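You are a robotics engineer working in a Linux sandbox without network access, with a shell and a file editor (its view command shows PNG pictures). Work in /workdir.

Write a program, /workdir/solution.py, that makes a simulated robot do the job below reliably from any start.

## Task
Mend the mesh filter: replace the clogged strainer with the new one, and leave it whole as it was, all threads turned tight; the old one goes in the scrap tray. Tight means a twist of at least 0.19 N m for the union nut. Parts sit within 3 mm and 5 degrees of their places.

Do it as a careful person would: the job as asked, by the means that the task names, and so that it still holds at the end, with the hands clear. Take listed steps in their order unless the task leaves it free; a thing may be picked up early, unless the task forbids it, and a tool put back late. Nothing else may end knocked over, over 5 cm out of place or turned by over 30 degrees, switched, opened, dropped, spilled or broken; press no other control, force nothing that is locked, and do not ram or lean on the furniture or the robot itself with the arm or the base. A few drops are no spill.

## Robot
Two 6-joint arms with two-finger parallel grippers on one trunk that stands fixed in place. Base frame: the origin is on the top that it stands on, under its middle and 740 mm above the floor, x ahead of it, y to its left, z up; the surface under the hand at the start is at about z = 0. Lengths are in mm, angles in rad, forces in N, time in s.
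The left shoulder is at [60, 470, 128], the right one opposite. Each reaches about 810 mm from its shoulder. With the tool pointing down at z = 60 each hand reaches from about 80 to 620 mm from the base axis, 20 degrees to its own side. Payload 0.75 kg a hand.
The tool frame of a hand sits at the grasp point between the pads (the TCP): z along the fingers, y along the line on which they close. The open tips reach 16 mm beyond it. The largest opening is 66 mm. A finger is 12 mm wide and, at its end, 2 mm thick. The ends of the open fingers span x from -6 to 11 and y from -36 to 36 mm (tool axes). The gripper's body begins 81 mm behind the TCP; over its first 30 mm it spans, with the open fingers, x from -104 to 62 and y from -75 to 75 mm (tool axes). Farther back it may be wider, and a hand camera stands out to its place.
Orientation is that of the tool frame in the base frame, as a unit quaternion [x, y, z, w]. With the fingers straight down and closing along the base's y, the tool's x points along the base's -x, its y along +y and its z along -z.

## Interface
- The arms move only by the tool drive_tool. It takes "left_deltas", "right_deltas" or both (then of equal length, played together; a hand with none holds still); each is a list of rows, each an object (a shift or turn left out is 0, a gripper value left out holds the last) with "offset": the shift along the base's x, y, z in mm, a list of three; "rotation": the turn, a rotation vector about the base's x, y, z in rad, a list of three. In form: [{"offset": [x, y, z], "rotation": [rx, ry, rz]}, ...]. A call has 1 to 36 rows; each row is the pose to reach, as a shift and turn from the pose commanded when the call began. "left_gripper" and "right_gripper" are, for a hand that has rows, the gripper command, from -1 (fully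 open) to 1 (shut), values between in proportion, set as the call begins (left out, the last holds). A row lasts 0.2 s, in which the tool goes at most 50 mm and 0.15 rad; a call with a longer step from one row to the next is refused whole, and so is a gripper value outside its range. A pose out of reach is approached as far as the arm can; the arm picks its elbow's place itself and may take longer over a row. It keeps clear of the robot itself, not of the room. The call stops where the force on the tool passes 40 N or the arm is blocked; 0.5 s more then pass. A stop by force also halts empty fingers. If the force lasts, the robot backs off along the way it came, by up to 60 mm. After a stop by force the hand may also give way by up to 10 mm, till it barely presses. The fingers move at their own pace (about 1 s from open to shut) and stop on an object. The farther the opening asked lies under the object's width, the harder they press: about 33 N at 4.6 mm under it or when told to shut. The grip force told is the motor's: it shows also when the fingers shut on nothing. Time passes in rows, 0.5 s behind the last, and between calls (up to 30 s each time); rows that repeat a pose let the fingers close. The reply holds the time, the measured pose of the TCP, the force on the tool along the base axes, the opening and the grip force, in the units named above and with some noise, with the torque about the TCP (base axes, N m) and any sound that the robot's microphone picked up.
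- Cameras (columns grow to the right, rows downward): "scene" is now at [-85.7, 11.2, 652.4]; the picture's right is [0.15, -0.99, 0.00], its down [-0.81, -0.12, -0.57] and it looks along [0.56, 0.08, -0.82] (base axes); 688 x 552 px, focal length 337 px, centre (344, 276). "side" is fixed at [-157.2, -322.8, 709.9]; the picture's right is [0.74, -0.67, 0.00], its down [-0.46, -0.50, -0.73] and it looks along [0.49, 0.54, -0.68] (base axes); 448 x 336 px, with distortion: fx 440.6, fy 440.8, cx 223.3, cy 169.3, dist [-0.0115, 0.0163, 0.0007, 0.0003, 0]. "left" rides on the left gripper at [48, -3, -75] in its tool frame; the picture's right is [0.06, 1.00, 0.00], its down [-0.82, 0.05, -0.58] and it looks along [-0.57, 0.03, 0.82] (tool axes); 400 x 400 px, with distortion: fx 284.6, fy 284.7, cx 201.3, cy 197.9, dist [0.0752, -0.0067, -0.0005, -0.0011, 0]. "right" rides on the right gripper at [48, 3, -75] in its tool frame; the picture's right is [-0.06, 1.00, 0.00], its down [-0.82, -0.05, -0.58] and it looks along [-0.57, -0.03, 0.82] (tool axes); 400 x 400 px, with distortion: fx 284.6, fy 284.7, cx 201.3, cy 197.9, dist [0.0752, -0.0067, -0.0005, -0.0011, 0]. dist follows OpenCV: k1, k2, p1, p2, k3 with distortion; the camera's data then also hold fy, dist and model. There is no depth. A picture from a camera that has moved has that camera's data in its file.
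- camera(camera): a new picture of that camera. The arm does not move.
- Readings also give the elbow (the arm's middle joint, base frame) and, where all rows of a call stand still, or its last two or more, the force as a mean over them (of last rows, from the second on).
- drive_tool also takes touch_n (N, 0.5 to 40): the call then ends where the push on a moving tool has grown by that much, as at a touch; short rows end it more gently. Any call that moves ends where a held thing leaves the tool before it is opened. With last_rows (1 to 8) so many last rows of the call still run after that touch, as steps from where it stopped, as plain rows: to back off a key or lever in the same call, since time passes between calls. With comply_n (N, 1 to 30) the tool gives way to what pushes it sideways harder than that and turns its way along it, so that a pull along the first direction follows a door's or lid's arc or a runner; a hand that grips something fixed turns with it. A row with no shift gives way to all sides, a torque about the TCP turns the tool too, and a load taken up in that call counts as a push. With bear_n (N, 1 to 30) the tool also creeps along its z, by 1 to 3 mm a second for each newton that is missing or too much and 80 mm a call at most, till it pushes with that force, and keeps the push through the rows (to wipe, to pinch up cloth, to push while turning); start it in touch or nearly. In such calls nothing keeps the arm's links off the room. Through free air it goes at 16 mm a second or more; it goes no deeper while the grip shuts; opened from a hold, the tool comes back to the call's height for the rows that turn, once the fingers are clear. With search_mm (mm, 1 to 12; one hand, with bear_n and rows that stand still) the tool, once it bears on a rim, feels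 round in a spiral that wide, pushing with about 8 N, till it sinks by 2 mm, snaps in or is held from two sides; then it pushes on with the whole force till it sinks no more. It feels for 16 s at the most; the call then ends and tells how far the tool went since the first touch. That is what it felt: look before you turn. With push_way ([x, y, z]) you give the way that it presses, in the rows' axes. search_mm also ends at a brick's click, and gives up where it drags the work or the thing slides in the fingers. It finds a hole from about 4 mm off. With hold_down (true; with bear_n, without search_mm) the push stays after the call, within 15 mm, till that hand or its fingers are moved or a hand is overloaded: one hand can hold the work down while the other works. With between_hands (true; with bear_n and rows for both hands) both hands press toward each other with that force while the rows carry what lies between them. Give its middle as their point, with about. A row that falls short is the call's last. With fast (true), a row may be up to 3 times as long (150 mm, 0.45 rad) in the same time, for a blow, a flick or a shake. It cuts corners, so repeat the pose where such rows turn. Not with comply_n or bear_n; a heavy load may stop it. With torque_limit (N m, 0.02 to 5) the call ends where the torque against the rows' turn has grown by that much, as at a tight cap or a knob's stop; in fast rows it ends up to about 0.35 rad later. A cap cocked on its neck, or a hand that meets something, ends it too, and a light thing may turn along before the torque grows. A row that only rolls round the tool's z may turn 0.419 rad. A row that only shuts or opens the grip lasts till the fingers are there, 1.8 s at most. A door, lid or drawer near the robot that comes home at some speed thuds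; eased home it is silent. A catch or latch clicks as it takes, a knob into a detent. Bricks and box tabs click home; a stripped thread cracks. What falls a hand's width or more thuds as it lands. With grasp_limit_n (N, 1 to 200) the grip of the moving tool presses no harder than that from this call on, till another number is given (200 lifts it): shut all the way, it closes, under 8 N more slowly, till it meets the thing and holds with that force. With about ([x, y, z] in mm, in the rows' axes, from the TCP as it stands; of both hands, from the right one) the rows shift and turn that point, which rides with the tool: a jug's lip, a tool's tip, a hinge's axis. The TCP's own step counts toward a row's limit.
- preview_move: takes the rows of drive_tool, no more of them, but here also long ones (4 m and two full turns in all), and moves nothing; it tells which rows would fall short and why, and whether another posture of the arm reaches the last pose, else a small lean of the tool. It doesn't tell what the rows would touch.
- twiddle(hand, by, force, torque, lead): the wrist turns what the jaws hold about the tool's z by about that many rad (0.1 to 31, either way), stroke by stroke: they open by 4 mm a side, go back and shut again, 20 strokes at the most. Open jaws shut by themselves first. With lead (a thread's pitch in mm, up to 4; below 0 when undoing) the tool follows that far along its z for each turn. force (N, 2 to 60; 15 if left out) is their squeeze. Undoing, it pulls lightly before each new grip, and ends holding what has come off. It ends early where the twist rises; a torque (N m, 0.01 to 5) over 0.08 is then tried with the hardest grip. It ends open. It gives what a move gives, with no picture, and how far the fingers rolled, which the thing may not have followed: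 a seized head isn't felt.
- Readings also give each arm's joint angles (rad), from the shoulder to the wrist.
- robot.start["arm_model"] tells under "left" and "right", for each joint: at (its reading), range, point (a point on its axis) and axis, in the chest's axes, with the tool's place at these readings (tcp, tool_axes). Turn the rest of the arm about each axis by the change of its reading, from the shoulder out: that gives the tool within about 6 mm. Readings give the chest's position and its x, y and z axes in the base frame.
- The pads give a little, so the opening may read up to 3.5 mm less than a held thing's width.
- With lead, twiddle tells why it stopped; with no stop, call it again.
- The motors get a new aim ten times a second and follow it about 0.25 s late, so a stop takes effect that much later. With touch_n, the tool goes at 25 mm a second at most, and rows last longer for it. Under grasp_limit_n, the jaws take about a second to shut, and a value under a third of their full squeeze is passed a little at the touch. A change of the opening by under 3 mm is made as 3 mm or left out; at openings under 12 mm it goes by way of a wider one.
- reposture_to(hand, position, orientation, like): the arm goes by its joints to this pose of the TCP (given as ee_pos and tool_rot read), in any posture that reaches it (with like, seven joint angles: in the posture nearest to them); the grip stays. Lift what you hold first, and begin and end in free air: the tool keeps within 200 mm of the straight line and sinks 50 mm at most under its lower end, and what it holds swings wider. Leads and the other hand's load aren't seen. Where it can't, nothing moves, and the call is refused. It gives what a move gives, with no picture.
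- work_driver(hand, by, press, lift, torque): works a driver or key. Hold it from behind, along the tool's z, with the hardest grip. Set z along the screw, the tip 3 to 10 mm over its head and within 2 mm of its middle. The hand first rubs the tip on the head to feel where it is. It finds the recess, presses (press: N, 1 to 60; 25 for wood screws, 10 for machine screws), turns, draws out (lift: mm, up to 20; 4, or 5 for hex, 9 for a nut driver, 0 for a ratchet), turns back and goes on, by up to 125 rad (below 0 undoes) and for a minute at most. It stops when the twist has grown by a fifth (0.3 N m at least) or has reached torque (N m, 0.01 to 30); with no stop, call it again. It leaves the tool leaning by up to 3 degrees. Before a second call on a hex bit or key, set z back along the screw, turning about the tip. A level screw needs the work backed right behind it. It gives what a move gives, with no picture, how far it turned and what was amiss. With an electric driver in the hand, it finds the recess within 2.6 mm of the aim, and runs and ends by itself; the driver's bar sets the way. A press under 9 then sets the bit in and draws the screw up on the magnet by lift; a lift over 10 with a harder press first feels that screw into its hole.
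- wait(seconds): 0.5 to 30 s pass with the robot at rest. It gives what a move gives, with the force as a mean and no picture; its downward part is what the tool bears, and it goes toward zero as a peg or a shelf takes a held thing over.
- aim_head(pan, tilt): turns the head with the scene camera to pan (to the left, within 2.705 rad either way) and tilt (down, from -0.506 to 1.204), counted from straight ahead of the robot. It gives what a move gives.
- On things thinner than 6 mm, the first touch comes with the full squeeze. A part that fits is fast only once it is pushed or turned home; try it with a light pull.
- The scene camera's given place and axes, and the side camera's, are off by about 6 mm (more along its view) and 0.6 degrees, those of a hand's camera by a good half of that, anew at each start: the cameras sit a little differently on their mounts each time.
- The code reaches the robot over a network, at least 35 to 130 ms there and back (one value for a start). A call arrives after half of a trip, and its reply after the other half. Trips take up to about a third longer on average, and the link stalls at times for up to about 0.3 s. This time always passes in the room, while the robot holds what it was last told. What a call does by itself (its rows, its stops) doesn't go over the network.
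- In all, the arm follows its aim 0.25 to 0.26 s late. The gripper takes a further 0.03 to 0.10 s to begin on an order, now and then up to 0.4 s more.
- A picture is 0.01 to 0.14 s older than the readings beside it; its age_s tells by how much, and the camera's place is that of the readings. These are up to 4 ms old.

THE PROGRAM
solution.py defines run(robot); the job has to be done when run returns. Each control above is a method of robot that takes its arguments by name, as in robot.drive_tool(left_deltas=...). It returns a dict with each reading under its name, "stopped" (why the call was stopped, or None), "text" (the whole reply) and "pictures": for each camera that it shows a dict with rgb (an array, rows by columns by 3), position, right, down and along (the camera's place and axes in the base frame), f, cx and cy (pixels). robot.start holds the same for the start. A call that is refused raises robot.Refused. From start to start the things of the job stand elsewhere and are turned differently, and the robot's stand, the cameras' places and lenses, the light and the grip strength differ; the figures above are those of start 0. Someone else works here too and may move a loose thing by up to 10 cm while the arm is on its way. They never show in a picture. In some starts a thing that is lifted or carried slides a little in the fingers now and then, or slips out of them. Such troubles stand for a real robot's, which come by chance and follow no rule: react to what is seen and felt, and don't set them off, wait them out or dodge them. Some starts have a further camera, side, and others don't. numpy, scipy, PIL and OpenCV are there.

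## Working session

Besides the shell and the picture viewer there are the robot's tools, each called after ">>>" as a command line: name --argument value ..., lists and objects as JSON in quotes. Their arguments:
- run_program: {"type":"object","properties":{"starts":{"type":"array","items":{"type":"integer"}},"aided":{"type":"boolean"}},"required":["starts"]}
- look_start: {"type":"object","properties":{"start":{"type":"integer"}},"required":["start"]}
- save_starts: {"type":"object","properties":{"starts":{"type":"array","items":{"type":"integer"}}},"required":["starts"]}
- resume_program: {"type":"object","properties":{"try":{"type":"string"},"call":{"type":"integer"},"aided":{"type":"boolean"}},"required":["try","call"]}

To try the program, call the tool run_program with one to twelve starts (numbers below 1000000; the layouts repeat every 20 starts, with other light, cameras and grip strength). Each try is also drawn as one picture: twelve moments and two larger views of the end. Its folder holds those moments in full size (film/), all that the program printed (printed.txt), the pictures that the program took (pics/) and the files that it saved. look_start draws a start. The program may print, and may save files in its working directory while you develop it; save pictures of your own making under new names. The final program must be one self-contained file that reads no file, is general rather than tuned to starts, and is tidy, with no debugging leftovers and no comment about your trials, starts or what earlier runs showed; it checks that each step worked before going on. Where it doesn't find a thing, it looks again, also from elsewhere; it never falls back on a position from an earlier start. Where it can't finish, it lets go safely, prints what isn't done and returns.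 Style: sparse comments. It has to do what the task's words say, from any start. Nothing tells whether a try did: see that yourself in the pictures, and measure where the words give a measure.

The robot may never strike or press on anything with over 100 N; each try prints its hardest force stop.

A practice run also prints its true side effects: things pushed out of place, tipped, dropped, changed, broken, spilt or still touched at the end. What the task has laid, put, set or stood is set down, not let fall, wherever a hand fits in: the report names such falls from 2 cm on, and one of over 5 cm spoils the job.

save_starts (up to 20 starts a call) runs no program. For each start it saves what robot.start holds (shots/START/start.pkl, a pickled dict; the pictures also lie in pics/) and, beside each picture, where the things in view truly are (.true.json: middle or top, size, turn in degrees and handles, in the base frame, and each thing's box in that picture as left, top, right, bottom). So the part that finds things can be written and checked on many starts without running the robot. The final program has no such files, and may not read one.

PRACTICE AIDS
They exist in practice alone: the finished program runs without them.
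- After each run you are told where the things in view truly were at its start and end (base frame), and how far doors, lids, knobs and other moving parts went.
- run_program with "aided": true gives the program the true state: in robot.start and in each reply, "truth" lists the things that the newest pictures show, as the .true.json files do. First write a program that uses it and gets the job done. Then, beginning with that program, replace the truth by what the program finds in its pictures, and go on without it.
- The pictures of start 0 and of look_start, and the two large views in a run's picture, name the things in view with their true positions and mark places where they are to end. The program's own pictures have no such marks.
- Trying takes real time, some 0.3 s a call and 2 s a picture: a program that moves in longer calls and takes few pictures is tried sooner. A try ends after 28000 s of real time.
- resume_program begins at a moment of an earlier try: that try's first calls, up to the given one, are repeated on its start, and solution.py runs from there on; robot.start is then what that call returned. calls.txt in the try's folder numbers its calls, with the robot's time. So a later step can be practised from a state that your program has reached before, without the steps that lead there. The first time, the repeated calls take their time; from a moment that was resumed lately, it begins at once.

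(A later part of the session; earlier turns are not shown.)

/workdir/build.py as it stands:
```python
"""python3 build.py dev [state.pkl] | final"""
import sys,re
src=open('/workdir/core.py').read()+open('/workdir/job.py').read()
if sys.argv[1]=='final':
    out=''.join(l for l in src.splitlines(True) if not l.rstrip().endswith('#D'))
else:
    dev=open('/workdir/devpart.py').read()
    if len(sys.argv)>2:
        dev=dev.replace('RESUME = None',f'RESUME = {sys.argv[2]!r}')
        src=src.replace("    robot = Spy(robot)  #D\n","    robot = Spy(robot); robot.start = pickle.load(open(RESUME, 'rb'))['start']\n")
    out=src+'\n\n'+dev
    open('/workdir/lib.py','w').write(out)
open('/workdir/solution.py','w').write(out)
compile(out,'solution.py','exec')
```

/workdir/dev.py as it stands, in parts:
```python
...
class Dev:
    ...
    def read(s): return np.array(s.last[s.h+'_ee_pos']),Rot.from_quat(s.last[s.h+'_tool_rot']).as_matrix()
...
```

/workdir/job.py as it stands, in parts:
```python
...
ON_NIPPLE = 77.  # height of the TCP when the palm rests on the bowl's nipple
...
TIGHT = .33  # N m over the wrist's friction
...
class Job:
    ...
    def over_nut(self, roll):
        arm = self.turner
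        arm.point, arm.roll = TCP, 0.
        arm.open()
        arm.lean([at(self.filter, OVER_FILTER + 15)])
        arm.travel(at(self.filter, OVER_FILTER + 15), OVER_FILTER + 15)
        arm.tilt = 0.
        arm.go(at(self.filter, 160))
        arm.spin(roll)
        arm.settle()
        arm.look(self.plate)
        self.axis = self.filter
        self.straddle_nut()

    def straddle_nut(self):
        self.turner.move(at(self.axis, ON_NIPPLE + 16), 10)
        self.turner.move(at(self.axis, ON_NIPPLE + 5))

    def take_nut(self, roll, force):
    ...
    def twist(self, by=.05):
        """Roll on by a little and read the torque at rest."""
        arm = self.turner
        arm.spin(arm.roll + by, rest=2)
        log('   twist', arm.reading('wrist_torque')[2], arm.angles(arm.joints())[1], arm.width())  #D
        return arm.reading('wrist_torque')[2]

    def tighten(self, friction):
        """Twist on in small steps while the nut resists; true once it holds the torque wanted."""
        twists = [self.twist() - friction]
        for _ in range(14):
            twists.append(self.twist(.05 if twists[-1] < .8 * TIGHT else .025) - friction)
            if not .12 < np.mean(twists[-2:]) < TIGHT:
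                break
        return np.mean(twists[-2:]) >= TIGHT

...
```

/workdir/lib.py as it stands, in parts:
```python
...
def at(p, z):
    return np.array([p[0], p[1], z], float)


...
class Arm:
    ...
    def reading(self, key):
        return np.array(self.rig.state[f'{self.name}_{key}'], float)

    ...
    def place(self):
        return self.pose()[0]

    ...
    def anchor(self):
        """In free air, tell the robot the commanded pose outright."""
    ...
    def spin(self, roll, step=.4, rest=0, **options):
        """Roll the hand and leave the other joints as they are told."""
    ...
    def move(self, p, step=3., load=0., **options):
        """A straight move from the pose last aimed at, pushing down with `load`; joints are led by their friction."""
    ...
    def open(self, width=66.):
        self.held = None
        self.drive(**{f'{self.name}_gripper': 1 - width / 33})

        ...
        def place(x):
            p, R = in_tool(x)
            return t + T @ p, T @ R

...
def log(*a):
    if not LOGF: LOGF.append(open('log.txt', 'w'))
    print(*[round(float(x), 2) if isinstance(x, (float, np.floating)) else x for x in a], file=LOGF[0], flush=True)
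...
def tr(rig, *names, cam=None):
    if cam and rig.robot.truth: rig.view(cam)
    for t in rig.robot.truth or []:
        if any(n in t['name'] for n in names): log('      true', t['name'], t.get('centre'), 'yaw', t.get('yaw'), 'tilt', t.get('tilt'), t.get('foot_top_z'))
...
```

>>> run_program --starts '[600,601,602,603,605,608,610,612,613,617,619,609]' --aided true

```text
start 600: the program ran to its end; ended at 741 s after 447 calls; force stops 0; side effects: none; picture: runs/029_start600/film.png
truly, at the start (base frame, mm): new strainer middle [319.0, -149.0, 31.0], turned -41.0 degrees; swirl plug middle [330.0, 0.0, 117.0], turned -90.0 degrees; filter bowl middle [330.0, 0.0, 103.0], turned -90.0 degrees; light guard sleeve middle [330.0, 0.0, 99.0], turned -90.0 degrees; union nut middle [330.0, 0.0, 57.0], turned -90.0 degrees; sieve scrap top [289.0, 256.0, 4.0], turned -100.0 degrees; scrap tray middle [289.0, 256.0, 15.0], turned -100.0 degrees; filter leaflet middle [535.0, 89.0, 133.0], turned -89.0 degrees
truly, at the end (base frame, mm): new strainer middle [330.0, 0.0, 81.0], turned -32.0 degrees; swirl plug middle [330.0, 0.0, 117.0], turned -88.0 degrees; filter bowl middle [330.0, 0.0, 103.0], turned 167.0 degrees; light guard sleeve middle [330.0, 0.0, 99.0], turned 70.0 degrees; union nut middle [330.0, 0.0, 57.0], turned 66.0 degrees; clogged strainer middle [292.0, 259.0, 17.0], turned -135.0 degrees; sieve scrap top [289.0, 256.0, 4.0], turned -100.0 degrees; scrap tray middle [289.0, 256.0, 15.0], turned -100.0 degrees; filter leaflet middle [535.0, 89.0, 133.0], turned -89.0 degrees
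Trouble (tighten the union nut): the union nut does not run home on its thread.

start 601: the program ran to its end; ended at 489 s after 296 calls; force stops 0; side effects: none; picture: runs/029_start601/film.png
truly, at the start (base frame, mm): new strainer middle [191.0, -180.0, 31.0], turned 148.0 degrees; swirl plug middle [280.0, -100.0, 117.0], turned -90.0 degrees; filter bowl middle [280.0, -100.0, 103.0], turned -90.0 degrees; light guard sleeve middle [280.0, -100.0, 99.0], turned -90.0 degrees; union nut middle [280.0, -100.0, 57.0], turned -90.0 degrees; clogged strainer middle [280.0, -100.0, 81.0], turned -90.0 degrees; sieve scrap top [256.0, 201.0, 4.0], turned -101.0 degrees; filter leaflet middle [446.0, -183.0, 133.0], turned -91.0 degrees; scrap tray middle [256.0, 201.0, 15.0], turned -101.0 degrees
truly, at the end (base frame, mm): new strainer middle [280.0, -100.0, 81.0], turned 142.0 degrees; swirl plug middle [279.0, -101.0, 117.0], turned -90.0 degrees; filter bowl middle [280.0, -101.0, 103.0], turned 43.0 degrees; light guard sleeve middle [280.0, -100.0, 99.0], turned -162.0 degrees; union nut middle [280.0, -100.0, 57.0], turned -162.0 degrees; clogged strainer middle [253.0, 202.0, 17.0], turned 36.0 degrees; sieve scrap top [256.0, 201.0, 4.0], turned -101.0 degrees; filter leaflet middle [446.0, -183.0, 133.0], turned -91.0 degrees; scrap tray middle [256.0, 201.0, 15.0], turned -101.0 degrees

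start 602: the program ran to its end; ended at 478 s after 294 calls; force stops 0; side effects: none; picture: runs/029_start602/film.png
truly, at the start (base frame, mm): new strainer middle [261.0, -160.0, 31.0], turned 100.0 degrees; swirl plug middle [330.0, 0.0, 117.0], turned -90.0 degrees; filter bowl middle [330.0, 0.0, 103.0], turned -90.0 degrees; light guard sleeve middle [330.0, 0.0, 99.0], turned -90.0 degrees; union nut middle [330.0, 0.0, 57.0], turned -90.0 degrees; sieve scrap top [361.0, 263.0, 4.0], turned -64.0 degrees; scrap tray middle [361.0, 263.0, 15.0], turned -64.0 degrees; filter leaflet middle [605.0, -9.0, 133.0], turned -96.0 degrees
truly, at the end (base frame, mm): new strainer middle [330.0, 0.0, 81.0], turned 103.0 degrees; swirl plug middle [330.0, 0.0, 117.0], turned -91.0 degrees; filter bowl middle [330.0, 0.0, 103.0], turned 152.0 degrees; light guard sleeve middle [330.0, 0.0, 99.0], turned -176.0 degrees; union nut middle [330.0, 0.0, 57.0], turned -176.0 degrees; clogged strainer middle [366.0, 265.0, 17.0], turned -125.0 degrees; sieve scrap top [361.0, 263.0, 4.0], turned -64.0 degrees; scrap tray middle [361.0, 263.0, 15.0], turned -64.0 degrees

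start 603: the program ran to its end; ended at 452 s after 280 calls; force stops 0; side effects: none; picture: runs/029_start603/film.png
truly, at the start (base frame, mm): new strainer middle [392.0, -83.0, 31.0], turned -17.0 degrees; swirl plug middle [280.0, -150.0, 117.0], turned -90.0 degrees; filter bowl middle [280.0, -150.0, 103.0], turned -90.0 degrees; light guard sleeve middle [280.0, -150.0, 99.0], turned -90.0 degrees; union nut middle [280.0, -150.0, 57.0], turned -90.0 degrees; clogged strainer middle [280.0, -150.0, 81.0], turned -90.0 degrees; sieve scrap top [158.0, 96.0, 4.0], turned -107.0 degrees; filter leaflet middle [559.0, -234.0, 133.0], turned -101.0 degrees
truly, at the end (base frame, mm): new strainer middle [280.0, -150.0, 81.0], turned -11.0 degrees; swirl plug middle [279.0, -151.0, 117.0], turned -90.0 degrees; filter bowl middle [280.0, -150.0, 103.0], turned -99.0 degrees; light guard sleeve middle [280.0, -150.0, 99.0], turned 168.0 degrees; union nut middle [280.0, -150.0, 57.0], turned 167.0 degrees; clogged strainer middle [153.0, 98.0, 17.0], turned 16.0 degrees; sieve scrap top [158.0, 96.0, 4.0], turned -107.0 degrees; filter leaflet middle [559.0, -234.0, 133.0], turned -101.0 degrees; scrap tray middle [158.0, 96.0, 15.0], turned -107.0 degrees

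start 605: the program ran to its end; ended at 502 s after 295 calls; force stops 0; side effects: none; picture: runs/029_start605/film.png
truly, at the start (base frame, mm): new strainer middle [62.0, -125.0, 31.0], turned -17.0 degrees; swirl plug middle [230.0, -100.0, 117.0], turned -90.0 degrees; filter bowl middle [230.0, -100.0, 103.0], turned -90.0 degrees; light guard sleeve middle [230.0, -100.0, 99.0], turned -90.0 degrees; union nut middle [230.0, -100.0, 57.0], turned -90.0 degrees; sieve scrap top [104.0, 156.0, 4.0], turned -58.0 degrees; filter leaflet middle [403.0, -31.0, 133.0], turned -88.0 degrees
truly, at the end (base frame, mm): new strainer middle [230.0, -100.0, 81.0], turned -42.0 degrees; swirl plug middle [230.0, -100.0, 117.0], turned -83.0 degrees; filter bowl middle [230.0, -100.0, 103.0], turned -75.0 degrees; light guard sleeve middle [230.0, -101.0, 99.0], turned -148.0 degrees; union nut middle [230.0, -100.0, 57.0], turned -149.0 degrees; clogged strainer middle [109.0, 161.0, 16.0], turned -173.0 degrees; sieve scrap top [104.0, 156.0, 4.0], turned -58.0 degrees; filter leaflet middle [403.0, -31.0, 133.0], turned -88.0 degrees; scrap tray middle [104.0, 156.0, 15.0], turned -58.0 degrees

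start 608: the program ran to its end; ended at 484 s after 298 calls; force stops 0; side effects: none; picture: runs/029_start608/film.png
truly, at the start (base frame, mm): new strainer middle [261.0, -362.0, 31.0], turned 15.0 degrees; swirl plug middle [280.0, -150.0, 117.0], turned -90.0 degrees; filter bowl middle [280.0, -150.0, 103.0], turned -90.0 degrees; light guard sleeve middle [280.0, -150.0, 99.0], turned -90.0 degrees; union nut middle [280.0, -150.0, 57.0], turned -90.0 degrees; sieve scrap top [202.0, 108.0, 4.0], turned -87.0 degrees; filter leaflet middle [523.0, -76.0, 133.0], turned -109.0 degrees
truly, at the end (base frame, mm): new strainer middle [280.0, -150.0, 81.0], turned 41.0 degrees; swirl plug middle [280.0, -150.0, 117.0], turned -91.0 degrees; filter bowl middle [281.0, -150.0, 103.0], turned -91.0 degrees; light guard sleeve middle [280.0, -150.0, 99.0], turned -159.0 degrees; union nut middle [280.0, -150.0, 57.0], turned -162.0 degrees; clogged strainer middle [198.0, 109.0, 17.0], turned 22.0 degrees; sieve scrap top [202.0, 108.0, 4.0], turned -87.0 degrees; scrap tray middle [202.0, 108.0, 15.0], turned -87.0 degrees; filter leaflet middle [523.0, -76.0, 133.0], turned -109.0 degrees

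start 610: the program ran to its end; ended at 534 s after 336 calls; force stops 0; side effects: none; picture: runs/029_start610/film.png
truly, at the start (base frame, mm): new strainer middle [405.0, -282.0, 31.0], turned 105.0 degrees; swirl plug middle [330.0, -50.0, 117.0], turned -90.0 degrees; filter bowl middle [330.0, -50.0, 103.0], turned -90.0 degrees; light guard sleeve middle [330.0, -50.0, 99.0], turned -90.0 degrees; union nut middle [330.0, -50.0, 57.0], turned -90.0 degrees; sieve scrap top [367.0, 175.0, 4.0], turned -93.0 degrees; scrap tray middle [367.0, 175.0, 15.0], turned -93.0 degrees; filter leaflet middle [584.0, -58.0, 133.0], turned -100.0 degrees
truly, at the end (base frame, mm): new strainer middle [330.0, -50.0, 81.0], turned 133.0 degrees; swirl plug middle [330.0, -50.0, 117.0], turned -90.0 degrees; filter bowl middle [329.0, -50.0, 103.0], turned -48.0 degrees; light guard sleeve middle [330.0, -50.0, 99.0], turned -116.0 degrees; union nut middle [330.0, -50.0, 57.0], turned -88.0 degrees; clogged strainer middle [369.0, 182.0, 17.0], turned -134.0 degrees; sieve scrap top [367.0, 175.0, 4.0], turned -93.0 degrees; scrap tray middle [367.0, 175.0, 15.0], turned -93.0 degrees

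start 612: the program ran to its end; ended at 510 s after 312 calls; force stops 0; side effects: none; picture: runs/029_start612/film.png
truly, at the start (base frame, mm): new strainer middle [312.0, 17.0, 31.0], turned 171.0 degrees; swirl plug middle [180.0, 0.0, 117.0], turned -90.0 degrees; filter bowl middle [180.0, 0.0, 103.0], turned -90.0 degrees; light guard sleeve middle [180.0, 0.0, 99.0], turned -90.0 degrees; union nut middle [180.0, 0.0, 57.0], turned -90.0 degrees; sieve scrap top [274.0, 278.0, 4.0], turned -86.0 degrees; filter leaflet middle [495.0, 77.0, 133.0], turned -88.0 degrees; scrap tray middle [274.0, 278.0, 15.0], turned -86.0 degrees
truly, at the end (base frame, mm): new strainer middle [180.0, 0.0, 81.0], turned -177.0 degrees; swirl plug middle [181.0, 0.0, 117.0], turned -92.0 degrees; filter bowl middle [180.0, 0.0, 103.0], turned -8.0 degrees; light guard sleeve middle [181.0, 0.0, 99.0], turned -166.0 degrees; union nut middle [180.0, 0.0, 57.0], turned -166.0 degrees; clogged strainer middle [260.0, 272.0, 17.0], turned 46.0 degrees; sieve scrap top [275.0, 278.0, 4.0], turned -86.0 degrees; scrap tray middle [275.0, 278.0, 15.0], turned -86.0 degrees; filter leaflet middle [495.0, 77.0, 133.0], turned -88.0 degrees

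start 613: the program ran to its end; ended at 464 s after 298 calls; force stops 0; side effects: none; picture: runs/029_start613/film.png
truly, at the start (base frame, mm): new strainer middle [267.0, -240.0, 31.0], turned -95.0 degrees; swirl plug middle [230.0, -100.0, 117.0], turned -90.0 degrees; filter bowl middle [230.0, -100.0, 103.0], turned -90.0 degrees; light guard sleeve middle [230.0, -100.0, 99.0], turned -90.0 degrees; union nut middle [230.0, -100.0, 57.0], turned -90.0 degrees; sieve scrap top [270.0, 171.0, 4.0], turned -94.0 degrees; filter leaflet middle [484.0, -211.0, 133.0], turned -75.0 degrees; scrap tray middle [270.0, 171.0, 15.0], turned -94.0 degrees
truly, at the end (base frame, mm): new strainer middle [230.0, -100.0, 81.0], turned -77.0 degrees; swirl plug middle [230.0, -101.0, 117.0], turned -88.0 degrees; filter bowl middle [229.0, -100.0, 103.0], turned 19.0 degrees; light guard sleeve middle [230.0, -100.0, 99.0], turned 169.0 degrees; union nut middle [230.0, -100.0, 57.0], turned 174.0 degrees; clogged strainer middle [269.0, 173.0, 17.0], turned 33.0 degrees; sieve scrap top [274.0, 174.0, 4.0], turned -96.0 degrees; filter leaflet middle [484.0, -211.0, 133.0], turned -75.0 degrees; scrap tray middle [274.0, 174.0, 15.0], turned -96.0 degrees

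start 617: the program ran to its end; ended at 490 s after 295 calls; force stops 0; side effects: none; picture: runs/029_start617/film.png
truly, at the start (base frame, mm): new strainer middle [246.0, -28.0, 31.0], turned 64.0 degrees; swirl plug middle [180.0, -100.0, 117.0], turned -90.0 degrees; filter bowl middle [180.0, -100.0, 103.0], turned -90.0 degrees; light guard sleeve middle [180.0, -100.0, 99.0], turned -90.0 degrees; union nut middle [180.0, -100.0, 57.0], turned -90.0 degrees; sieve scrap top [148.0, 149.0, 4.0], turned -81.0 degrees; filter leaflet middle [480.0, -120.0, 133.0], turned -90.0 degrees
truly, at the end (base frame, mm): new strainer middle [180.0, -100.0, 81.0], turned 68.0 degrees; swirl plug middle [180.0, -100.0, 117.0], turned -93.0 degrees; filter bowl middle [180.0, -100.0, 103.0], turned -54.0 degrees; light guard sleeve middle [180.0, -100.0, 99.0], turned -172.0 degrees; union nut middle [180.0, -100.0, 57.0], turned -172.0 degrees; clogged strainer middle [149.0, 145.0, 17.0], turned -165.0 degrees; sieve scrap top [148.0, 149.0, 4.0], turned -81.0 degrees; filter leaflet middle [480.0, -120.0, 133.0], turned -90.0 degrees; scrap tray middle [148.0, 149.0, 15.0], turned -81.0 degrees

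start 619: the program ran to its end; ended at 512 s after 316 calls; force stops 0; side effects: none; picture: runs/029_start619/film.png
truly, at the start (base frame, mm): new strainer middle [251.0, -251.0, 31.0], turned 76.0 degrees; swirl plug middle [280.0, -100.0, 117.0], turned -90.0 degrees; filter bowl middle [280.0, -100.0, 103.0], turned -90.0 degrees; light guard sleeve middle [280.0, -100.0, 99.0], turned -90.0 degrees; union nut middle [280.0, -100.0, 57.0], turned -90.0 degrees; sieve scrap top [274.0, 147.0, 4.0], turned -94.0 degrees; filter leaflet middle [463.0, -78.0, 133.0], turned -86.0 degrees
truly, at the end (base frame, mm): new strainer middle [280.0, -100.0, 81.0], turned 87.0 degrees; swirl plug middle [280.0, -101.0, 117.0], turned -88.0 degrees; filter bowl middle [279.0, -100.0, 103.0], turned -85.0 degrees; light guard sleeve middle [280.0, -100.0, 99.0], turned -163.0 degrees; union nut middle [280.0, -100.0, 57.0], turned -165.0 degrees; clogged strainer middle [291.0, 146.0, 17.0], turned -146.0 degrees; sieve scrap top [273.0, 147.0, 4.0], turned -94.0 degrees; scrap tray middle [273.0, 147.0, 15.0], turned -94.0 degrees; filter leaflet middle [463.0, -78.0, 133.0], turned -86.0 degrees

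start 609: the program ran to its end; ended at 477 s after 285 calls; force stops 0; side effects: none; picture: runs/029_start609/film.png
truly, at the start (base frame, mm): new strainer middle [388.0, -136.0, 31.0], turned -50.0 degrees; swirl plug middle [280.0, -150.0, 117.0], turned -90.0 degrees; filter bowl middle [280.0, -150.0, 103.0], turned -90.0 degrees; light guard sleeve middle [280.0, -150.0, 99.0], turned -90.0 degrees; union nut middle [280.0, -150.0, 57.0], turned -90.0 degrees; sieve scrap top [198.0, 124.0, 4.0], turned -96.0 degrees; filter leaflet middle [563.0, -136.0, 133.0], turned -89.0 degrees
truly, at the end (base frame, mm): new strainer middle [280.0, -150.0, 81.0], turned -40.0 degrees; swirl plug middle [280.0, -150.0, 117.0], turned -90.0 degrees; filter bowl middle [280.0, -149.0, 103.0], turned -69.0 degrees; light guard sleeve middle [280.0, -150.0, 99.0], turned -161.0 degrees; union nut middle [280.0, -150.0, 57.0], turned -163.0 degrees; clogged strainer middle [199.0, 124.0, 17.0], turned 22.0 degrees; sieve scrap top [198.0, 124.0, 4.0], turned -96.0 degrees; filter leaflet middle [563.0, -136.0, 133.0], turned -89.0 degrees; scrap tray middle [198.0, 124.0, 15.0], turned -96.0 degrees
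```

```bash
cd /workdir && sed -n '/===== tighten/,$p' runs/029_start600/log.txt | sed 's/  */ /g' | cut -c1-170 | grep -v "File\|~~\|\^\^" | head -150
```

```text
===== tighten the union nut call 258 time 399.7 real 517
 plate 45 0.87 [-0.29 -0.14 -0.46]
269 press 6 r [330.96 2.21 76.7 ] tilt [-0. -2.2] F [3.9 6.4 6.2] Tz -0.01 w 65.8
 twist 0.03 -2.16 65.8
 twist 0.05 -2.11 65.8
 twist 0.1 -2.06 65.8
 twist -0.01 -2.01 65.8
274 nut r [330.86 1.23 76.59] tilt [-0.01 -2. ] F [-0.9 -1.9 4.3] Tz 0.04 w 56.5
275 turned r [329.16 2.49 76.5 ] tilt [-0.01 1.97] F [-1.6 -3.3 4.2] Tz 0.13 w 56.5
278 nut r [330.96 1.62 76.78] tilt [-0. -2.] F [-3.6 -7.6 2.3] Tz -0.02 w 56.5
279 turned r [329.35 2.5 76.8 ] tilt [-0.01 1.98] F [3.2 6.5 7.1] Tz 0.18 w 56.5
282 nut r [331.06 1.62 76.6 ] tilt [-0.01 -2. ] F [-1.4 -1.3 5.7] Tz -0.05 w 56.5
283 turned r [329.75 2.21 76.78] tilt [-0. 1.98] F [3.6 4.3 5.9] Tz 0.17 w 56.5
286 nut r [330.47 1.63 76.79] tilt [-0.01 -2. ] F [ 3. 5. 11.2] Tz 0.01 w 56.8
287 turned r [329.86 2.11 76.49] tilt [-0. 1.98] F [ -6.7 -11.1 3.6] Tz 0.16 w 56.5
290 nut r [331.25 1.71 76.69] tilt [-0.01 -2. ] F [ 4.6 8.8 11.6] Tz -0.04 w 56.8
 # 291 drive_tool stopped in row 33 (right hand): the torque grew by the amount asked; the commanded pose is now the measured one
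291 turned r [328.67 2.29 76.81] tilt [-0.01 1.75] F [-0.8 -0.3 -0.2] Tz -0.29 w 56.3
294 press 6 r [329.14 3.85 80.67] tilt [-0.03 -0.03] F [1.6 3.1 2.1] Tz -0.02 w 66.1
295 press 8 r [329.03 3.14 80.39] tilt [-0.03 -0.03] F [-2.7 -5.6 0.5] Tz -0.07 w 66.1
296 press 10 r [329.13 3.14 80.29] tilt [-0.03 -0.03] F [-1.7 -2.9 3.6] Tz -0.01 w 66.1
297 nut r [333.99 0.46 79.8 ] tilt [-0.03 -0.03] F [-4.1 -7.2 1.5] Tz -0.02 w 48.7
302 press 6 r [335.95 0.64 92.68] tilt [-0.04 -2.04] F [ -6.4 -10.6 -2.1] Tz 0.0 w 65.8
303 press 8 r [335.35 -0.27 91.34] tilt [-0.05 -2.04] F [ -8.8 -14.5 -3.2] Tz -0.01 w 65.8
304 press 10 r [335.43 -0.18 89.26] tilt [-0.05 -2.04] F [-3.2 -5.5 0.6] Tz 0.01 w 65.8
305 nut r [334.13 0.3 86.49] tilt [-0.06 -2.04] F [ -7.3 -12.2 1.7] Tz 0.04 w 44.7
309 press 6 r [335.11 1.4 83.03] tilt [-0.05 -2.04] F [-5.6 -9.2 -2.8] Tz -0.04 w 65.8
310 press 8 r [335.1 1.57 80.73] tilt [-0.04 -2.04] F [ 7.1 12.3 8.7] Tz 0.01 w 65.8
311 press 10 r [335.09 1.56 80.62] tilt [-0.04 -2.04] F [ 5.6 11.6 10.9] Tz -0.01 w 65.8
312 nut r [334.69 5.77 80.31] tilt [-0.02 -2.02] F [ 4.4 10.3 2.7] Tz -0.1 w 48.4
316 press 6 r [335.65 6.84 97.87] tilt [-0.04 -2.04] F [-2. -2.7 0.2] Tz -0.03 w 66.1
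317 press 8 r [335.77 6.48 98.4 ] tilt [-0.04 -2.04] F [ -7.8 -14.4 -2.7] Tz -0.02 w 66.1
318 press 10 r [335.16 5.85 95.55] tilt [-0.05 -2.04] F [3.2 5.4 2.8] Tz 0.02 w 66.1
319 nut r [336.75 3.86 94.37] tilt [-0.05 -2.04] F [ -5.4 -12.1 0.2] Tz 0.01 w 43.8
323 press 6 r [337.22 4.54 90.58] tilt [-0.04 -2.04] F [-5.3 -9.2 -0.8] Tz 0.03 w 65.8
324 press 8 r [336.94 4.16 90.19] tilt [-0.04 -2.04] F [-5.6 -9.1 -1.6] Tz 0.02 w 65.8
325 press 10 r [336.42 3.41 87.64] tilt [-0.05 -2.04] F [-2.6 -5.7 0.6] Tz 0.01 w 65.8
326 nut r [335.83 2.72 86.97] tilt [-0.05 -2.04] F [-3. -8.1 0.4] Tz 0.01 w 43.8
330 press 6 r [335.75 3.34 93.38] tilt [-0.04 -2.03] F [ -8.5 -14.9 -3.3] Tz -0.03 w 65.8
331 press 8 r [335.64 3.13 93.39] tilt [-0.04 -2.03] F [-1.1 -0.9 1.8] Tz 0.01 w 65.8
332 press 10 r [335.34 2.43 89.24] tilt [-0.05 -2.03] F [ -7.8 -13.8 -1.3] Tz 0.02 w 65.8
333 nut r [335.83 2.93 87.98] tilt [-0.05 -2.03] F [6.2 9.4 8.7] Tz 0.01 w 44.1
337 press 6 r [335.97 4.87 80.5 ] tilt [-0.04 -2.03] F [ 9.1 14.6 5.7] Tz -0.02 w 66.1
338 press 8 r [335.78 4.48 80.51] tilt [-0.04 -2.03] F [2.9 6. 5.7] Tz -0.01 w 66.1
339 press 10 r [335.78 4.39 80.67] tilt [-0.04 -2.04] F [-1.1 -2.5 3.2] Tz -0.02 w 66.1
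340 nut r [336.78 3.69 81.39] tilt [-0.04 -2.04] F [ -5.9 -10.4 1.8] Tz 0.02 w 43.8
344 press 6 r [336.77 4.88 101.55] tilt [-0.03 -2.04] F [ -7.1 -12.6 -2.2] Tz 0.02 w 65.8
345 press 8 r [336.29 4.4 102.69] tilt [-0.04 -2.04] F [ -8.1 -14.5 -3.3] Tz 0.02 w 65.8
346 press 10 r [336.17 3.99 101.81] tilt [-0.04 -2.04] F [2.7 4.7 3.9] Tz 0.03 w 65.8
347 nut r [335.57 3.19 99.16] tilt [-0.05 -2.04] F [-3.6 -4.7 0.3] Tz 0.01 w 44.1
turned 19.66
 plate 38 0.97 [-0.05 0.13 0.22]
 outline bowl [329.66 2.25 47.56] moved [ 0.01 0.49 -2.44] 38 0.83
 true filter bowl [330.0, 1.0, 103.0] yaw -158.0 tilt 0 [50.0, 156.0]
 true light guard sleeve [330.0, 1.0, 99.0] yaw 157.0 tilt 0 [66.0, 132.0]
 true union nut [330.0, 0.0, 57.0] yaw 153.0 tilt 0 [48.0, 66.0]
 plate 75 0.96 [ 0.05 -0.1 0.09]
367 press 6 r [329.54 -0.05 78.63] tilt [-0.01 2. ] F [1.8 2.9 4.7] Tz 0.02 w 66.1
368 press 8 r [328.35 1.64 76.59] tilt [-0. 2.] F [ 4.4 8.5 13.9] Tz -0.03 w 66.1
369 nut r [329.55 2.15 76.47] tilt [0. 2.] F [ 2.1 3.2 10.1] Tz -0.01 w 56.8
370 turned r [330.62 1.45 77.75] tilt [ 0. -2.] F [ 4.8 9.4 15.7] Tz -0.05 w 56.8
373 nut r [330.25 1.27 76.76] tilt [-0. 2.] F [-2.4 -3.3 8.4] Tz -0.01 w 56.5
374 turned r [329.53 1.55 77.25] tilt [ 0. -1.99] F [ 4. 6.7 13.9] Tz -0.05 w 56.3
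377 nut r [329.92 1.73 76.56] tilt [0. 1.99] F [-4.7 -6.6 8.8] Tz 0.04 w 56.3
378 turned r [329.94 1.55 77.04] tilt [ 0.01 -1.99] F [ 5.7 8.7 14.6] Tz -0.06 w 56.3
381 nut r [329.83 1.73 76.55] tilt [0. 1.99] F [-0.4 -0.9 11.1] Tz 0.08 w 56.5
382 turned r [330.13 1.65 77.26] tilt [ 0. -1.99] F [ 5.5 11. 15.3] Tz -0.06 w 56.3
385 nut r [330.13 1.23 76.57] tilt [0. 1.99] F [-0.2 -1.1 10. ] Tz 0.03 w 56.8
386 turned r [330.41 1.43 76.75] tilt [ 0. -1.99] F [ 5.7 10.4 14.3] Tz -0.07 w 56.5
389 nut r [329.73 1.74 76.67] tilt [0. 1.99] F [-4.2 -6.3 8.9] Tz 0.07 w 56.8
390 turned r [330.42 1.54 76.64] tilt [ 0.01 -1.99] F [-2.9 -5.2 9.2] Tz -0.08 w 56.8
391 lift True r [329.75 0.15 81.3 ] tilt [-0. -2.] F [-3.5 -4.9 -5.5] Tz -0.04 w 56.8
TROUBLE Traceback (most recent call last):
 step()
 raise Trouble('the union nut does not run home on its thread')
<run_path>.Trouble: the union nut does not run home on its thread

396 end r [330.12 2.11 186.6 ] tilt [0. 0.] F [ 8.4 14. 5.2] Tz 0.01 w 66.1
396 end l [330.92 399.64 245.39] tilt [-0. -0.] F [-0.4 0.1 -0.6] Tz 0.01 w 40.3
 true new strainer [330.0, 0.0, 81.0] yaw -32.0 tilt 0 [50.0, 112.0]
 true swirl plug [330.0, 0.0, 117.0] yaw -88.0 tilt 0 [104.0, 129.0]
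 true filter bowl [330.0, 0.0, 103.0] yaw -173.0 tilt 0 [50.0, 156.0]
 true light guard sleeve [330.0, 0.0, 105.0] yaw 81.0 tilt 0 [72.0, 138.0]
 true union nut [330.0, 0.0, 63.0] yaw 79.0 tilt 0 [54.0, 72.0]
 true clogged strainer [292.0, 259.0, 17.0] yaw -135.0 tilt 90 [0.0, 34.0]
 true sieve scrap None yaw -100.0 tilt None None
 true filter leaflet [535.0, 89.0, 133.0] yaw -89.0 tilt 0 [0.0, 265.0]
 true scrap tray [289.0, 256.0, 15.0] yaw -100.0 tilt 0 [0.0, 30.0]
===== tighten the union nut call 397 time 646.2 real 854
 plate 55 0.85 [-0.25 0.07 0.07]
408 press 6 r [330.49 1.03 76.81] tilt [ 0.01 -2.2 ] F [-1. -1. 10.] Tz 0.01 w 66.1
 twist 0.07 -2.16 66.1
 twist 0.11 -2.11 66.1
 twist 0.06 -2.06 66.1
 twist 0.03 -2.01 66.1
413 nut r [330.01 1.54 76.92] tilt [ 0. -2.] F [-4.7 -6.7 8.1] Tz -0.01 w 57.1
414 turned r [329.31 1.72 76.53] tilt [0. 1.98] F [0.3 2.2 9.5] Tz 0.12 w 57.1
417 nut r [330.88 1.45 76.8 ] tilt [ 0.01 -2. ] F [ 3.7 5.9 10.9] Tz -0.06 w 56.8
418 turned r [329.2 2.23 76.82] tilt [0.01 1.98] F [-4.2 -7.4 8.1] Tz 0.13 w 56.5
421 nut r [330.89 1.45 76.79] tilt [ 0.01 -2. ] F [-0.8 -1.4 10.8] Tz 0.02 w 56.5
422 turned r [329.3 2.43 76.72] tilt [0. 1.98] F [-1. -1.6 7.9] Tz 0.11 w 56.5
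425 nut r [330.59 1.55 76.9 ] tilt [ 0.01 -2. ] F [ 3.4 5.5 11.4] Tz -0.06 w 56.5
426 turned r [329.42 1.72 76.73] tilt [0. 1.98] F [-4.3 -6.1 6.3] Tz 0.09 w 56.5
429 nut r [329.9 1.63 76.73] tilt [ 0. -2.] F [-1.1 -3.2 6.6] Tz 0.0 w 56.8
 # 430 drive_tool stopped in row 29 (right hand): the torque grew by the amount asked; the commanded pose is now the measured one
430 turned r [329.63 1.63 77.01] tilt [0.01 1.26] F [-2.6 -4.7 -1.3] Tz -0.32 w 56.3
433 press 6 r [327.28 1.43 78.48] tilt [-0.01 -0.03] F [-4.8 -7.6 -0.5] Tz 0.02 w 66.1
434 press 8 r [326.57 1.11 77.21] tilt [-0.02 -0.03] F [-0.2 1.2 3. ] Tz 0.02 w 66.1
435 nut r [328.87 -0.13 77.09] tilt [-0.01 -0.04] F [-2. -2.5 5.2] Tz -0.08 w 56.3
 twist 0.35 -0.03 56.3
 twist 0.36 -0.01 56.3
 twist 0.43 0.01 56.3
 twist 0.37 0.04 56.0
turned 19.17
 plate 41 1.0 [0.05 0.1 0.26]
 outline bowl [329.48 0.38 48.14] moved [-0.17 -1.38 -1.86] 40 0.85
 true filter bowl [330.0, 0.0, 103.0] yaw 167.0 tilt 0 [50.0, 156.0]
 true light guard sleeve [330.0, 0.0, 99.0] yaw 70.0 tilt 0 [66.0, 132.0]
 true union nut [330.0, 0.0, 57.0] yaw 66.0 tilt 0 [48.0, 66.0]
===== end call 447 time 741.4 real 1013
```

```bash
cd /workdir && sed -n '/===== tighten/,$p' runs/029_start610/log.txt | sed 's/  */ /g' | cut -c1-170 | head -90
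```

```text
===== tighten the union nut call 284 time 436.8 real 584
 plate 46 0.84 [-0.02 -0.22 -0.25]
295 press 6 r [323.41 -41.61 80.27] tilt [-0.01 -2.19] F [-1. -2.2 1.3] Tz 0.01 w 66.0
 twist 0.02 -2.15 66.0
 twist 0.02 -2.1 66.0
 twist 0.06 -2.05 66.0
 twist 0.0 -2.0 66.0
300 press 6 r [324.83 -42.03 78.48] tilt [-0.01 -2. ] F [2.9 2.5 7.1] Tz -0.02 w 66.0
301 press 8 r [326.08 -41.75 77.11] tilt [ 0. -2.] F [ 4.1 3.2 10.2] Tz 0.01 w 66.0
302 nut r [325.8 -41.34 77.02] tilt [ 0. -1.99] F [ 1.5 3.6 10.4] Tz 0.0 w 56.8
303 turned r [325.56 -41.16 76.82] tilt [0. 1.98] F [ 0.5 -0.2 8.4] Tz 0.21 w 56.8
306 nut r [325.18 -41.15 77.43] tilt [ 0. -1.99] F [1.2 0.9 8.4] Tz 0.0 w 56.8
307 turned r [325.97 -41.36 77.01] tilt [0.01 1.97] F [-1. -1.9 7.3] Tz 0.21 w 56.8
310 nut r [325.3 -41.03 77.12] tilt [ 0. -1.99] F [ 0.7 -0.3 9.9] Tz -0.05 w 56.8
311 turned r [325.56 -40.95 77. ] tilt [0.01 1.98] F [ 5.2 6.1 10.3] Tz 0.16 w 56.4
314 nut r [324.59 -40.82 77.74] tilt [ 0.01 -1.99] F [1.3 0.6 8.8] Tz -0.04 w 57.1
315 turned r [325.54 -40.88 76.9 ] tilt [0.01 1.97] F [1.2 0.8 8.9] Tz 0.23 w 56.4
318 nut r [325.39 -41.25 76.92] tilt [ 0. -1.99] F [ 0.7 -0.1 10. ] Tz -0.04 w 56.8
 # 319 drive_tool stopped in row 27 (right hand): the torque grew by the amount asked; the commanded pose is now the measured one
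319 turned r [324.97 -41.05 76.8 ] tilt [0. 1.1] F [-3.9 -4.4 -2.6] Tz -0.28 w 56.4
322 press 6 r [323.2 -41.78 79.28] tilt [-0.01 -0.03] F [-4. -6.2 -1. ] Tz 0.03 w 66.0
323 press 8 r [323.3 -41.49 79.28] tilt [-0.01 -0.03] F [-1.2 -1.7 0.8] Tz 0.05 w 66.0
324 press 10 r [322.91 -41.87 78.26] tilt [-0.01 -0.03] F [-2.1 -2.4 2.4] Tz 0.02 w 66.0
325 nut r [325.3 -43.01 77.65] tilt [-0.01 -0.03] F [0.7 0.5 5.5] Tz -0.02 w 56.1
 twist 0.31 -0.02 56.1
 twist 0.34 0.0 56.1
 twist 0.41 0.02 56.1
turned 18.94
 plate 34 0.94 [0.07 0.05 0.1 ]
 outline bowl [325.05 -41.7 48.71] moved [-0.62 -0.62 -1.29] 38 0.83
 true filter bowl [329.0, -50.0, 103.0] yaw -48.0 tilt 0 [50.0, 156.0]
 true light guard sleeve [330.0, -50.0, 99.0] yaw -116.0 tilt 0 [66.0, 132.0]
 true union nut [330.0, -50.0, 57.0] yaw -88.0 tilt 0 [48.0, 66.0]
===== end call 336 time 534.0 real 748
```

```bash
cd /workdir && python3 - <<'E'
import re,glob,numpy as np
for r in sorted(glob.glob('runs/02[5-9]_*')):
    L=open(r+'/log.txt').read()
    if '===== tighten' not in L: continue
    part=L[L.rindex('===== tighten'):]
    tw=[(float(a),float(b),float(c)) for a,b,c in re.findall(r'twist (\S+) (\S+) (\S+)',part)]
    op=[t[0] for t in tw if t[2]>60]
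    run=[float(x) for x in re.findall(r'turned . .* Tz (\S+)',part)]
    un=L[L.index('===== undo'):L.index('===== set')]
    runu=[float(x) for x in re.findall(r'turned . .* Tz (\S+)',un)]
    print(r[5:].ljust(13),'open %.2f'%np.mean(op),'run %.2f'%np.median(run[:4]),'un %.2f'%np.median(runu[1:5]),'|',' '.join('%.2f@%.2f'%t[:2] for t in tw if t[2]<60)[-150:])
E
```

```text
025_start142930 open 0.02 run 0.14 un -0.07 | 0.33@-0.02 0.36@0.03 0.42@0.08
025_start200  open 0.04 run 0.11 un -0.06 | 0.32@-0.01 0.29@0.04 0.28@0.09 0.35@0.14 0.40@0.18
025_start201  open 0.03 run 0.15 un -0.11 | 0.40@-0.02 0.47@0.03
025_start202  open -0.01 run 0.11 un -0.07 | 0.38@-0.03 0.37@0.02
025_start206  open 0.02 run 0.13 un -0.04 | 0.43@-0.02 0.40@0.03
025_start208  open 0.02 run 0.12 un -0.04 | 0.10@0.00 0.11@0.05 0.34@-0.03 0.42@0.02
025_start211  open 0.03 run 0.10 un -0.11 | 0.30@0.02 0.69@0.02
025_start218  open 0.03 run 0.16 un -0.06 | 0.39@-0.04 0.37@0.01
025_start26587 open 0.03 run 0.14 un -0.10 | 0.34@-0.02 0.39@0.03 0.38@0.08
025_start318703 open 0.04 run 0.15 un -0.07 | 0.33@-0.00 0.45@0.05
025_start993451 open 0.01 run 0.15 un -0.11 | 0.39@-0.01 0.40@0.04
026_start204  open 0.08 run 0.15 un -0.08 | 0.27@-0.02 0.32@0.02 0.39@0.07 0.38@0.11 0.36@0.17 0.38@0.21 0.50@0.25
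026_start211  open 0.02 run 0.15 un -0.12 | 0.38@-0.02 0.47@0.02
026_start218  open 0.03 run 0.11 un -0.03 | 0.40@-0.03 0.44@0.03
026_start303  open 0.09 run 0.10 un -0.04 | 0.16@0.02 0.12@0.08 0.39@-0.01 0.57@0.02
026_start305  open 0.02 run 0.14 un -0.03 | 0.41@-0.02 0.43@0.03
026_start309  open 0.02 run 0.15 un -0.05 | 0.44@-0.01 0.67@-0.00
026_start312  open 0.02 run 0.11 un -0.06 | 0.06@0.04 0.14@0.08 0.19@0.01 0.27@0.05 0.35@0.09 0.50@0.13
026_start314  open 0.03 run 0.17 un -0.09 | 0.36@-0.02 0.42@0.03
026_start315  open 0.08 run 0.11 un -0.11 | 0.39@-0.02 0.40@0.02 0.65@0.04
026_start316  open 0.03 run 0.07 un -0.08 | 0.35@-0.03 0.35@0.01 0.36@0.06 0.37@0.12 0.64@0.14
026_start319  open 0.03 run 0.20 un -0.03 | 0.35@-0.04 0.39@0.02
027_start313  open 0.10 run 0.21 un -0.08 | 0.25@-0.02 0.35@0.02 0.38@0.07 0.44@0.11 0.46@0.16
027_start400  open 0.08 run 0.14 un -0.07 | 0.35@-0.01 0.37@0.03 0.37@0.09 0.37@0.14 0.73@0.15
027_start402  open 0.04 run 0.15 un -0.06 | 0.38@-0.03 0.40@0.02
027_start405  open 0.01 run 0.12 un -0.07 | 0.39@-0.03 0.71@-0.02
027_start406  open 0.06 run 0.10 un -0.07 | 0.08@0.01 0.12@0.06 -0.01@0.03 0.13@0.06 0.36@-0.03 0.57@0.00
027_start407  open 0.02 run 0.16 un -0.06 | 0.35@-0.02 0.40@0.03
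027_start408  open 0.02 run 0.13 un -0.04 | 0.33@-0.04 0.44@0.01
027_start410  open -0.01 run 0.14 un -0.07 | 0.38@-0.03 0.39@0.02
027_start411  open 0.01 run 0.15 un -0.06 | 0.35@-0.02 0.36@0.03 0.51@0.07
027_start417  open 0.03 run 0.15 un -0.09 | 0.36@-0.04 0.40@0.02
027_start418  open 0.00 run 0.12 un -0.04 | 0.30@-0.03 0.64@-0.00
028_start303  open 0.04 run 0.15 un -0.04 | 0.38@-0.03 0.42@0.02
028_start313  open -0.00 run 0.15 un -0.07 | 0.33@-0.03 0.37@0.02 0.35@0.06 0.32@0.12 0.38@0.17 0.48@0.21
028_start401  open 0.04 run 0.21 un -0.10 | 0.38@-0.02 0.53@0.01
028_start406  open 0.03 run 0.15 un -0.04 | 0.18@0.03 0.10@0.09 0.22@0.00 0.27@0.05 0.31@0.09 0.32@0.14 0.24@0.19 0.43@0.23 0.53@0.27
028_start504  open 0.04 run 0.09 un -0.06 | 0.31@-0.01 0.32@0.04 0.43@0.09
028_start507  open 0.01 run 0.17 un -0.05 | 0.43@-0.02 0.42@0.03
028_start509  open -0.01 run 0.17 un -0.08 | 0.33@-0.03 0.35@0.02 0.66@0.04
028_start511  open 0.01 run 0.15 un -0.08 | 0.36@-0.02 0.34@0.03 0.37@0.08 0.55@0.11
028_start514  open 0.04 run 0.15 un -0.06 | 0.37@-0.03 0.35@0.02 0.39@0.07
028_start515  open -0.02 run 0.17 un -0.07 | 0.46@-0.03 0.71@-0.01
028_start516  open 0.06 run 0.17 un -0.14 | 0.13@0.01 0.19@0.05 0.36@-0.01 0.64@0.00
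028_start518  open 0.01 run 0.19 un -0.06 | 0.08@0.04 0.13@0.09 0.10@-0.01 0.28@0.03 0.34@0.07 0.25@0.13 0.08@0.20 0.31@0.22 0.38@0.26 0.53@0.30
029_start600  open 0.07 run 0.11 un -0.08 | 0.35@-0.03 0.36@-0.01 0.43@0.01 0.37@0.04
029_start601  open -0.03 run 0.12 un -0.06 | 0.34@-0.01 0.28@0.02 0.37@0.06 0.39@0.09
029_start602  open 0.05 run 0.17 un -0.05 | 0.34@-0.03 0.42@-0.01 0.39@0.02
029_start603  open 0.03 run 0.11 un -0.04 | 0.40@-0.04 0.41@-0.02
029_start605  open -0.00 run 0.17 un -0.10 | 0.32@-0.02 0.44@0.01
029_start608  open 0.07 run 0.22 un -0.04 | 0.29@-0.02 0.35@0.02 0.35@0.05 0.40@0.07 0.40@0.09 0.44@0.12
029_start609  open 0.02 run 0.10 un -0.01 | 0.45@-0.03 0.38@0.01
029_start610  open 0.03 run 0.21 un -0.06 | 0.31@-0.02 0.34@0.00 0.41@0.02
029_start612  open -0.01 run 0.12 un -0.06 | 0.16@0.00 0.35@0.04 0.36@0.06 0.38@0.08
029_start613  open 0.03 run 0.13 un -0.12 | 0.34@-0.02 0.37@-0.00 0.39@0.02
029_start617  open 0.02 run 0.16 un -0.07 | 0.35@-0.02 0.38@0.01 0.43@0.03
029_start619  open 0.01 run 0.15 un -0.03 | 0.33@-0.01 0.35@0.01 0.37@0.03 0.35@0.06 0.38@0.09 0.31@0.11 0.37@0.13 0.35@0.16 0.47@0.17
```

```bash
cd /workdir && for r in 029_start619 027_start400 026_start316 028_start518 026_start204 028_start313; do echo $r; sed -n '/===== tighten/,$p' runs/$r/log.txt | grep twist | tail -n +5 | awk '{printf "%s@%s w%s | ", $2,$3,$4}'; echo; done; ls runs/029_start619/*.pkl; grep -n "twist\|the torque grew" runs/029_start619/log.txt | head -20; sed -n '/===== tighten/,$p' runs/029_start619/log.txt | cut -c1-120 | tail -32
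```

```text
029_start619
0.33@-0.01 w56.0 | 0.35@0.01 w56.0 | 0.37@0.03 w56.0 | 0.35@0.06 w56.0 | 0.38@0.09 w56.0 | 0.31@0.11 w56.0 | 0.37@0.13 w56.0 | 0.35@0.16 w56.0 | 0.47@0.17 w56.0 | 
027_start400
0.35@-0.01 w56.2 | 0.37@0.03 w56.2 | 0.37@0.09 w56.2 | 0.37@0.14 w56.2 | 0.73@0.15 w56.2 | 
026_start316
0.35@-0.03 w55.9 | 0.35@0.01 w55.9 | 0.36@0.06 w55.9 | 0.37@0.12 w55.9 | 0.64@0.14 w56.1 | 
028_start518
0.08@0.04 w56.1 | 0.13@0.09 w56.1 | 0.1@-0.01 w56.1 | 0.28@0.03 w56.1 | 0.34@0.07 w56.1 | 0.25@0.13 w56.1 | 0.08@0.2 w55.5 | 0.31@0.22 w55.5 | 0.38@0.26 w55.5 | 0.53@0.3 w55.5 | 
026_start204
0.27@-0.02 w56.3 | 0.32@0.02 w56.1 | 0.39@0.07 w56.1 | 0.38@0.11 w56.0 | 0.36@0.17 w56.0 | 0.38@0.21 w56.0 | 0.5@0.25 w56.0 | 
028_start313
0.33@-0.03 w56.6 | 0.37@0.02 w56.6 | 0.35@0.06 w56.6 | 0.32@0.12 w56.2 | 0.38@0.17 w56.2 | 0.48@0.21 w55.9 | 
runs/029_start619/state_0.pkl
runs/029_start619/state_129.pkl
runs/029_start619/state_143.pkl
runs/029_start619/state_177.pkl
runs/029_start619/state_213.pkl
runs/029_start619/state_261.pkl
runs/029_start619/state_28.pkl
runs/029_start619/state_68.pkl
runs/029_start619/state_92.pkl
runs/029_start619/truth.pkl
runs/029_start619/views.pkl
183:   twist 0.06 -2.15 65.8
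184:   twist 0.0 -2.11 65.8
185:   twist -0.01 -2.05 65.8
186:   twist 0.0 -2.0 65.8
197:   # 295 drive_tool stopped in row 25 (right hand): the torque grew by the amount asked; the commanded pose is now the measured one
201:   twist 0.33 -0.01 56.0
202:   twist 0.35 0.01 56.0
203:   twist 0.37 0.03 56.0
204:   twist 0.35 0.06 56.0
205:   twist 0.38 0.09 56.0
206:   twist 0.31 0.11 56.0
207:   twist 0.37 0.13 56.0
208:   twist 0.35 0.16 56.0
209:   twist 0.47 0.17 56.0
   twist 0.0 -2.0 65.8
277 press 6 r [ 282.24 -101.04   76.86] tilt [-0. -2.] F [0.7 0.6 6.5] Tz 0.0 w 65.8
278 nut r [282.24 -99.29  76.62] tilt [ 0. -2.] F [1.1 2.1 6.1] Tz 0.01 w 57.4
279 turned r [281.73 -99.18  76.52] tilt [0.   1.98] F [1.5 2.6 4.9] Tz 0.16 w 57.4
282 nut r [282.85 -99.76  77.01] tilt [ 0.   -1.99] F [3.5 4.6 5.8] Tz -0.07 w 57.7
283 turned r [281.44 -99.06  77.  ] tilt [0.   1.99] F [0.3 3.1 5. ] Tz 0.0 w 57.4
286 nut r [283.17 -99.38  77.02] tilt [ 0.01 -1.99] F [3.6 5.3 9. ] Tz -0.06 w 57.4
287 turned r [281.14 -98.35  76.91] tilt [0.01 1.98] F [-2.3 -2.1  3. ] Tz 0.14 w 57.0
290 nut r [283.46 -99.58  77.02] tilt [ 0.01 -1.99] F [2.6 4.5 7.3] Tz -0.05 w 57.0
291 turned r [280.95 -98.44  77.01] tilt [0.01 1.98] F [2.2 2.3 7.1] Tz 0.17 w 56.7
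294 nut r [282.05 -99.57  76.71] tilt [ 0.   -1.99] F [2.6 3.4 9.6] Tz -0.06 w 56.7
   # 295 drive_tool stopped in row 25 (right hand): the torque grew by the amount asked; the commanded pose is now the m
295 turned r [281.44 -99.66  76.7 ] tilt [0.   0.83] F [-2.1 -1.7  0.7] Tz -0.14 w 56.3
298 press 6 r [280.59 -99.96  77.07] tilt [-0.   -0.02] F [-4.9 -7.6 -0.2] Tz 0.0 w 66.1
299 nut r [ 281.39 -100.58   77.16] tilt [-0.   -0.02] F [-3.6 -5.9  0.5] Tz 0.03 w 56.0
   twist 0.33 -0.01 56.0
   twist 0.35 0.01 56.0
   twist 0.37 0.03 56.0
   twist 0.35 0.06 56.0
   twist 0.38 0.09 56.0
   twist 0.31 0.11 56.0
   twist 0.37 0.13 56.0
   twist 0.35 0.16 56.0
   twist 0.47 0.17 56.0
   # 309 drive_tool right hand out of reach, approached as far as the arm can: row 1 (row 1: the arm can't take that pos
turned 18.73
   plate 32 1.0 [-0.08  0.02  0.03]
   outline bowl [ 282.25 -100.72   48.32] moved [ 0.6  -0.55 -1.68] 38 0.83
      true filter bowl [279.0, -100.0, 103.0] yaw -85.0 tilt 0 [50.0, 156.0]
      true light guard sleeve [280.0, -100.0, 99.0] yaw -163.0 tilt 0 [66.0, 132.0]
      true union nut [280.0, -100.0, 57.0] yaw -165.0 tilt 0 [48.0, 66.0]
===== end call 316 time 511.9 real 699
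```

```bash
cd /workdir && python3 - <<'E'
s=open('job.py').read()
s=s.replace('''        self.turner.move(at(self.axis, ON_NIPPLE + 16), 10)
        self.turner.move(at(self.axis, ON_NIPPLE + 5))''','''        self.turner.move(at(self.axis, ON_NIPPLE + 16), 10)
        self.turner.anchor()
        self.turner.move(at(self.axis, ON_NIPPLE + 5))''')
s=s.replace('''            arm.open()
        if abs(arm.roll - roll) > .01:
            arm.spin(roll)
        for load in (6, 8, 10):
            if arm.place()[2] > ON_NIPPLE + 1.3 or arm.adrift and load == 6:''','''            arm.open()
        if abs(arm.roll - roll) > .01:
            arm.spin(roll)
        if arm.adrift:
            self.straddle_nut()
        for load in (6, 8, 10):
            if arm.place()[2] > ON_NIPPLE + 1.3:''')
open('job.py','w').write(s)
E
cp job.py job_keep.py
python3 - <<'E'
s=open('/workdir/job.py').read()
s=s.replace("        return arm.reading('wrist_torque')[2]\n","        tr(self.rig, 'nut', cam='scene')  #D\n        return arm.reading('wrist_torque')[2]\n")
s=s.replace("        for _ in range(14):\n","        for _ in range(24):\n")
s=s.replace("if not .12 < np.mean(twists[-2:]) < TIGHT:","if not .12 < np.mean(twists[-2:]) < .52:")
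open('/workdir/job.py','w').write(s)
E
python3 build.py dev /workdir/runs/029_start619/state_261.pkl; cp job_keep.py job.py; sed -n 258,263p runs/029_start619/calls.txt
```

```text
258 403.8 s drive_tool
259 405.6 s drive_tool
260 407.2 s drive_tool
261 407.3 s camera
262 409.3 s drive_tool
263 410.3 s drive_tool
```

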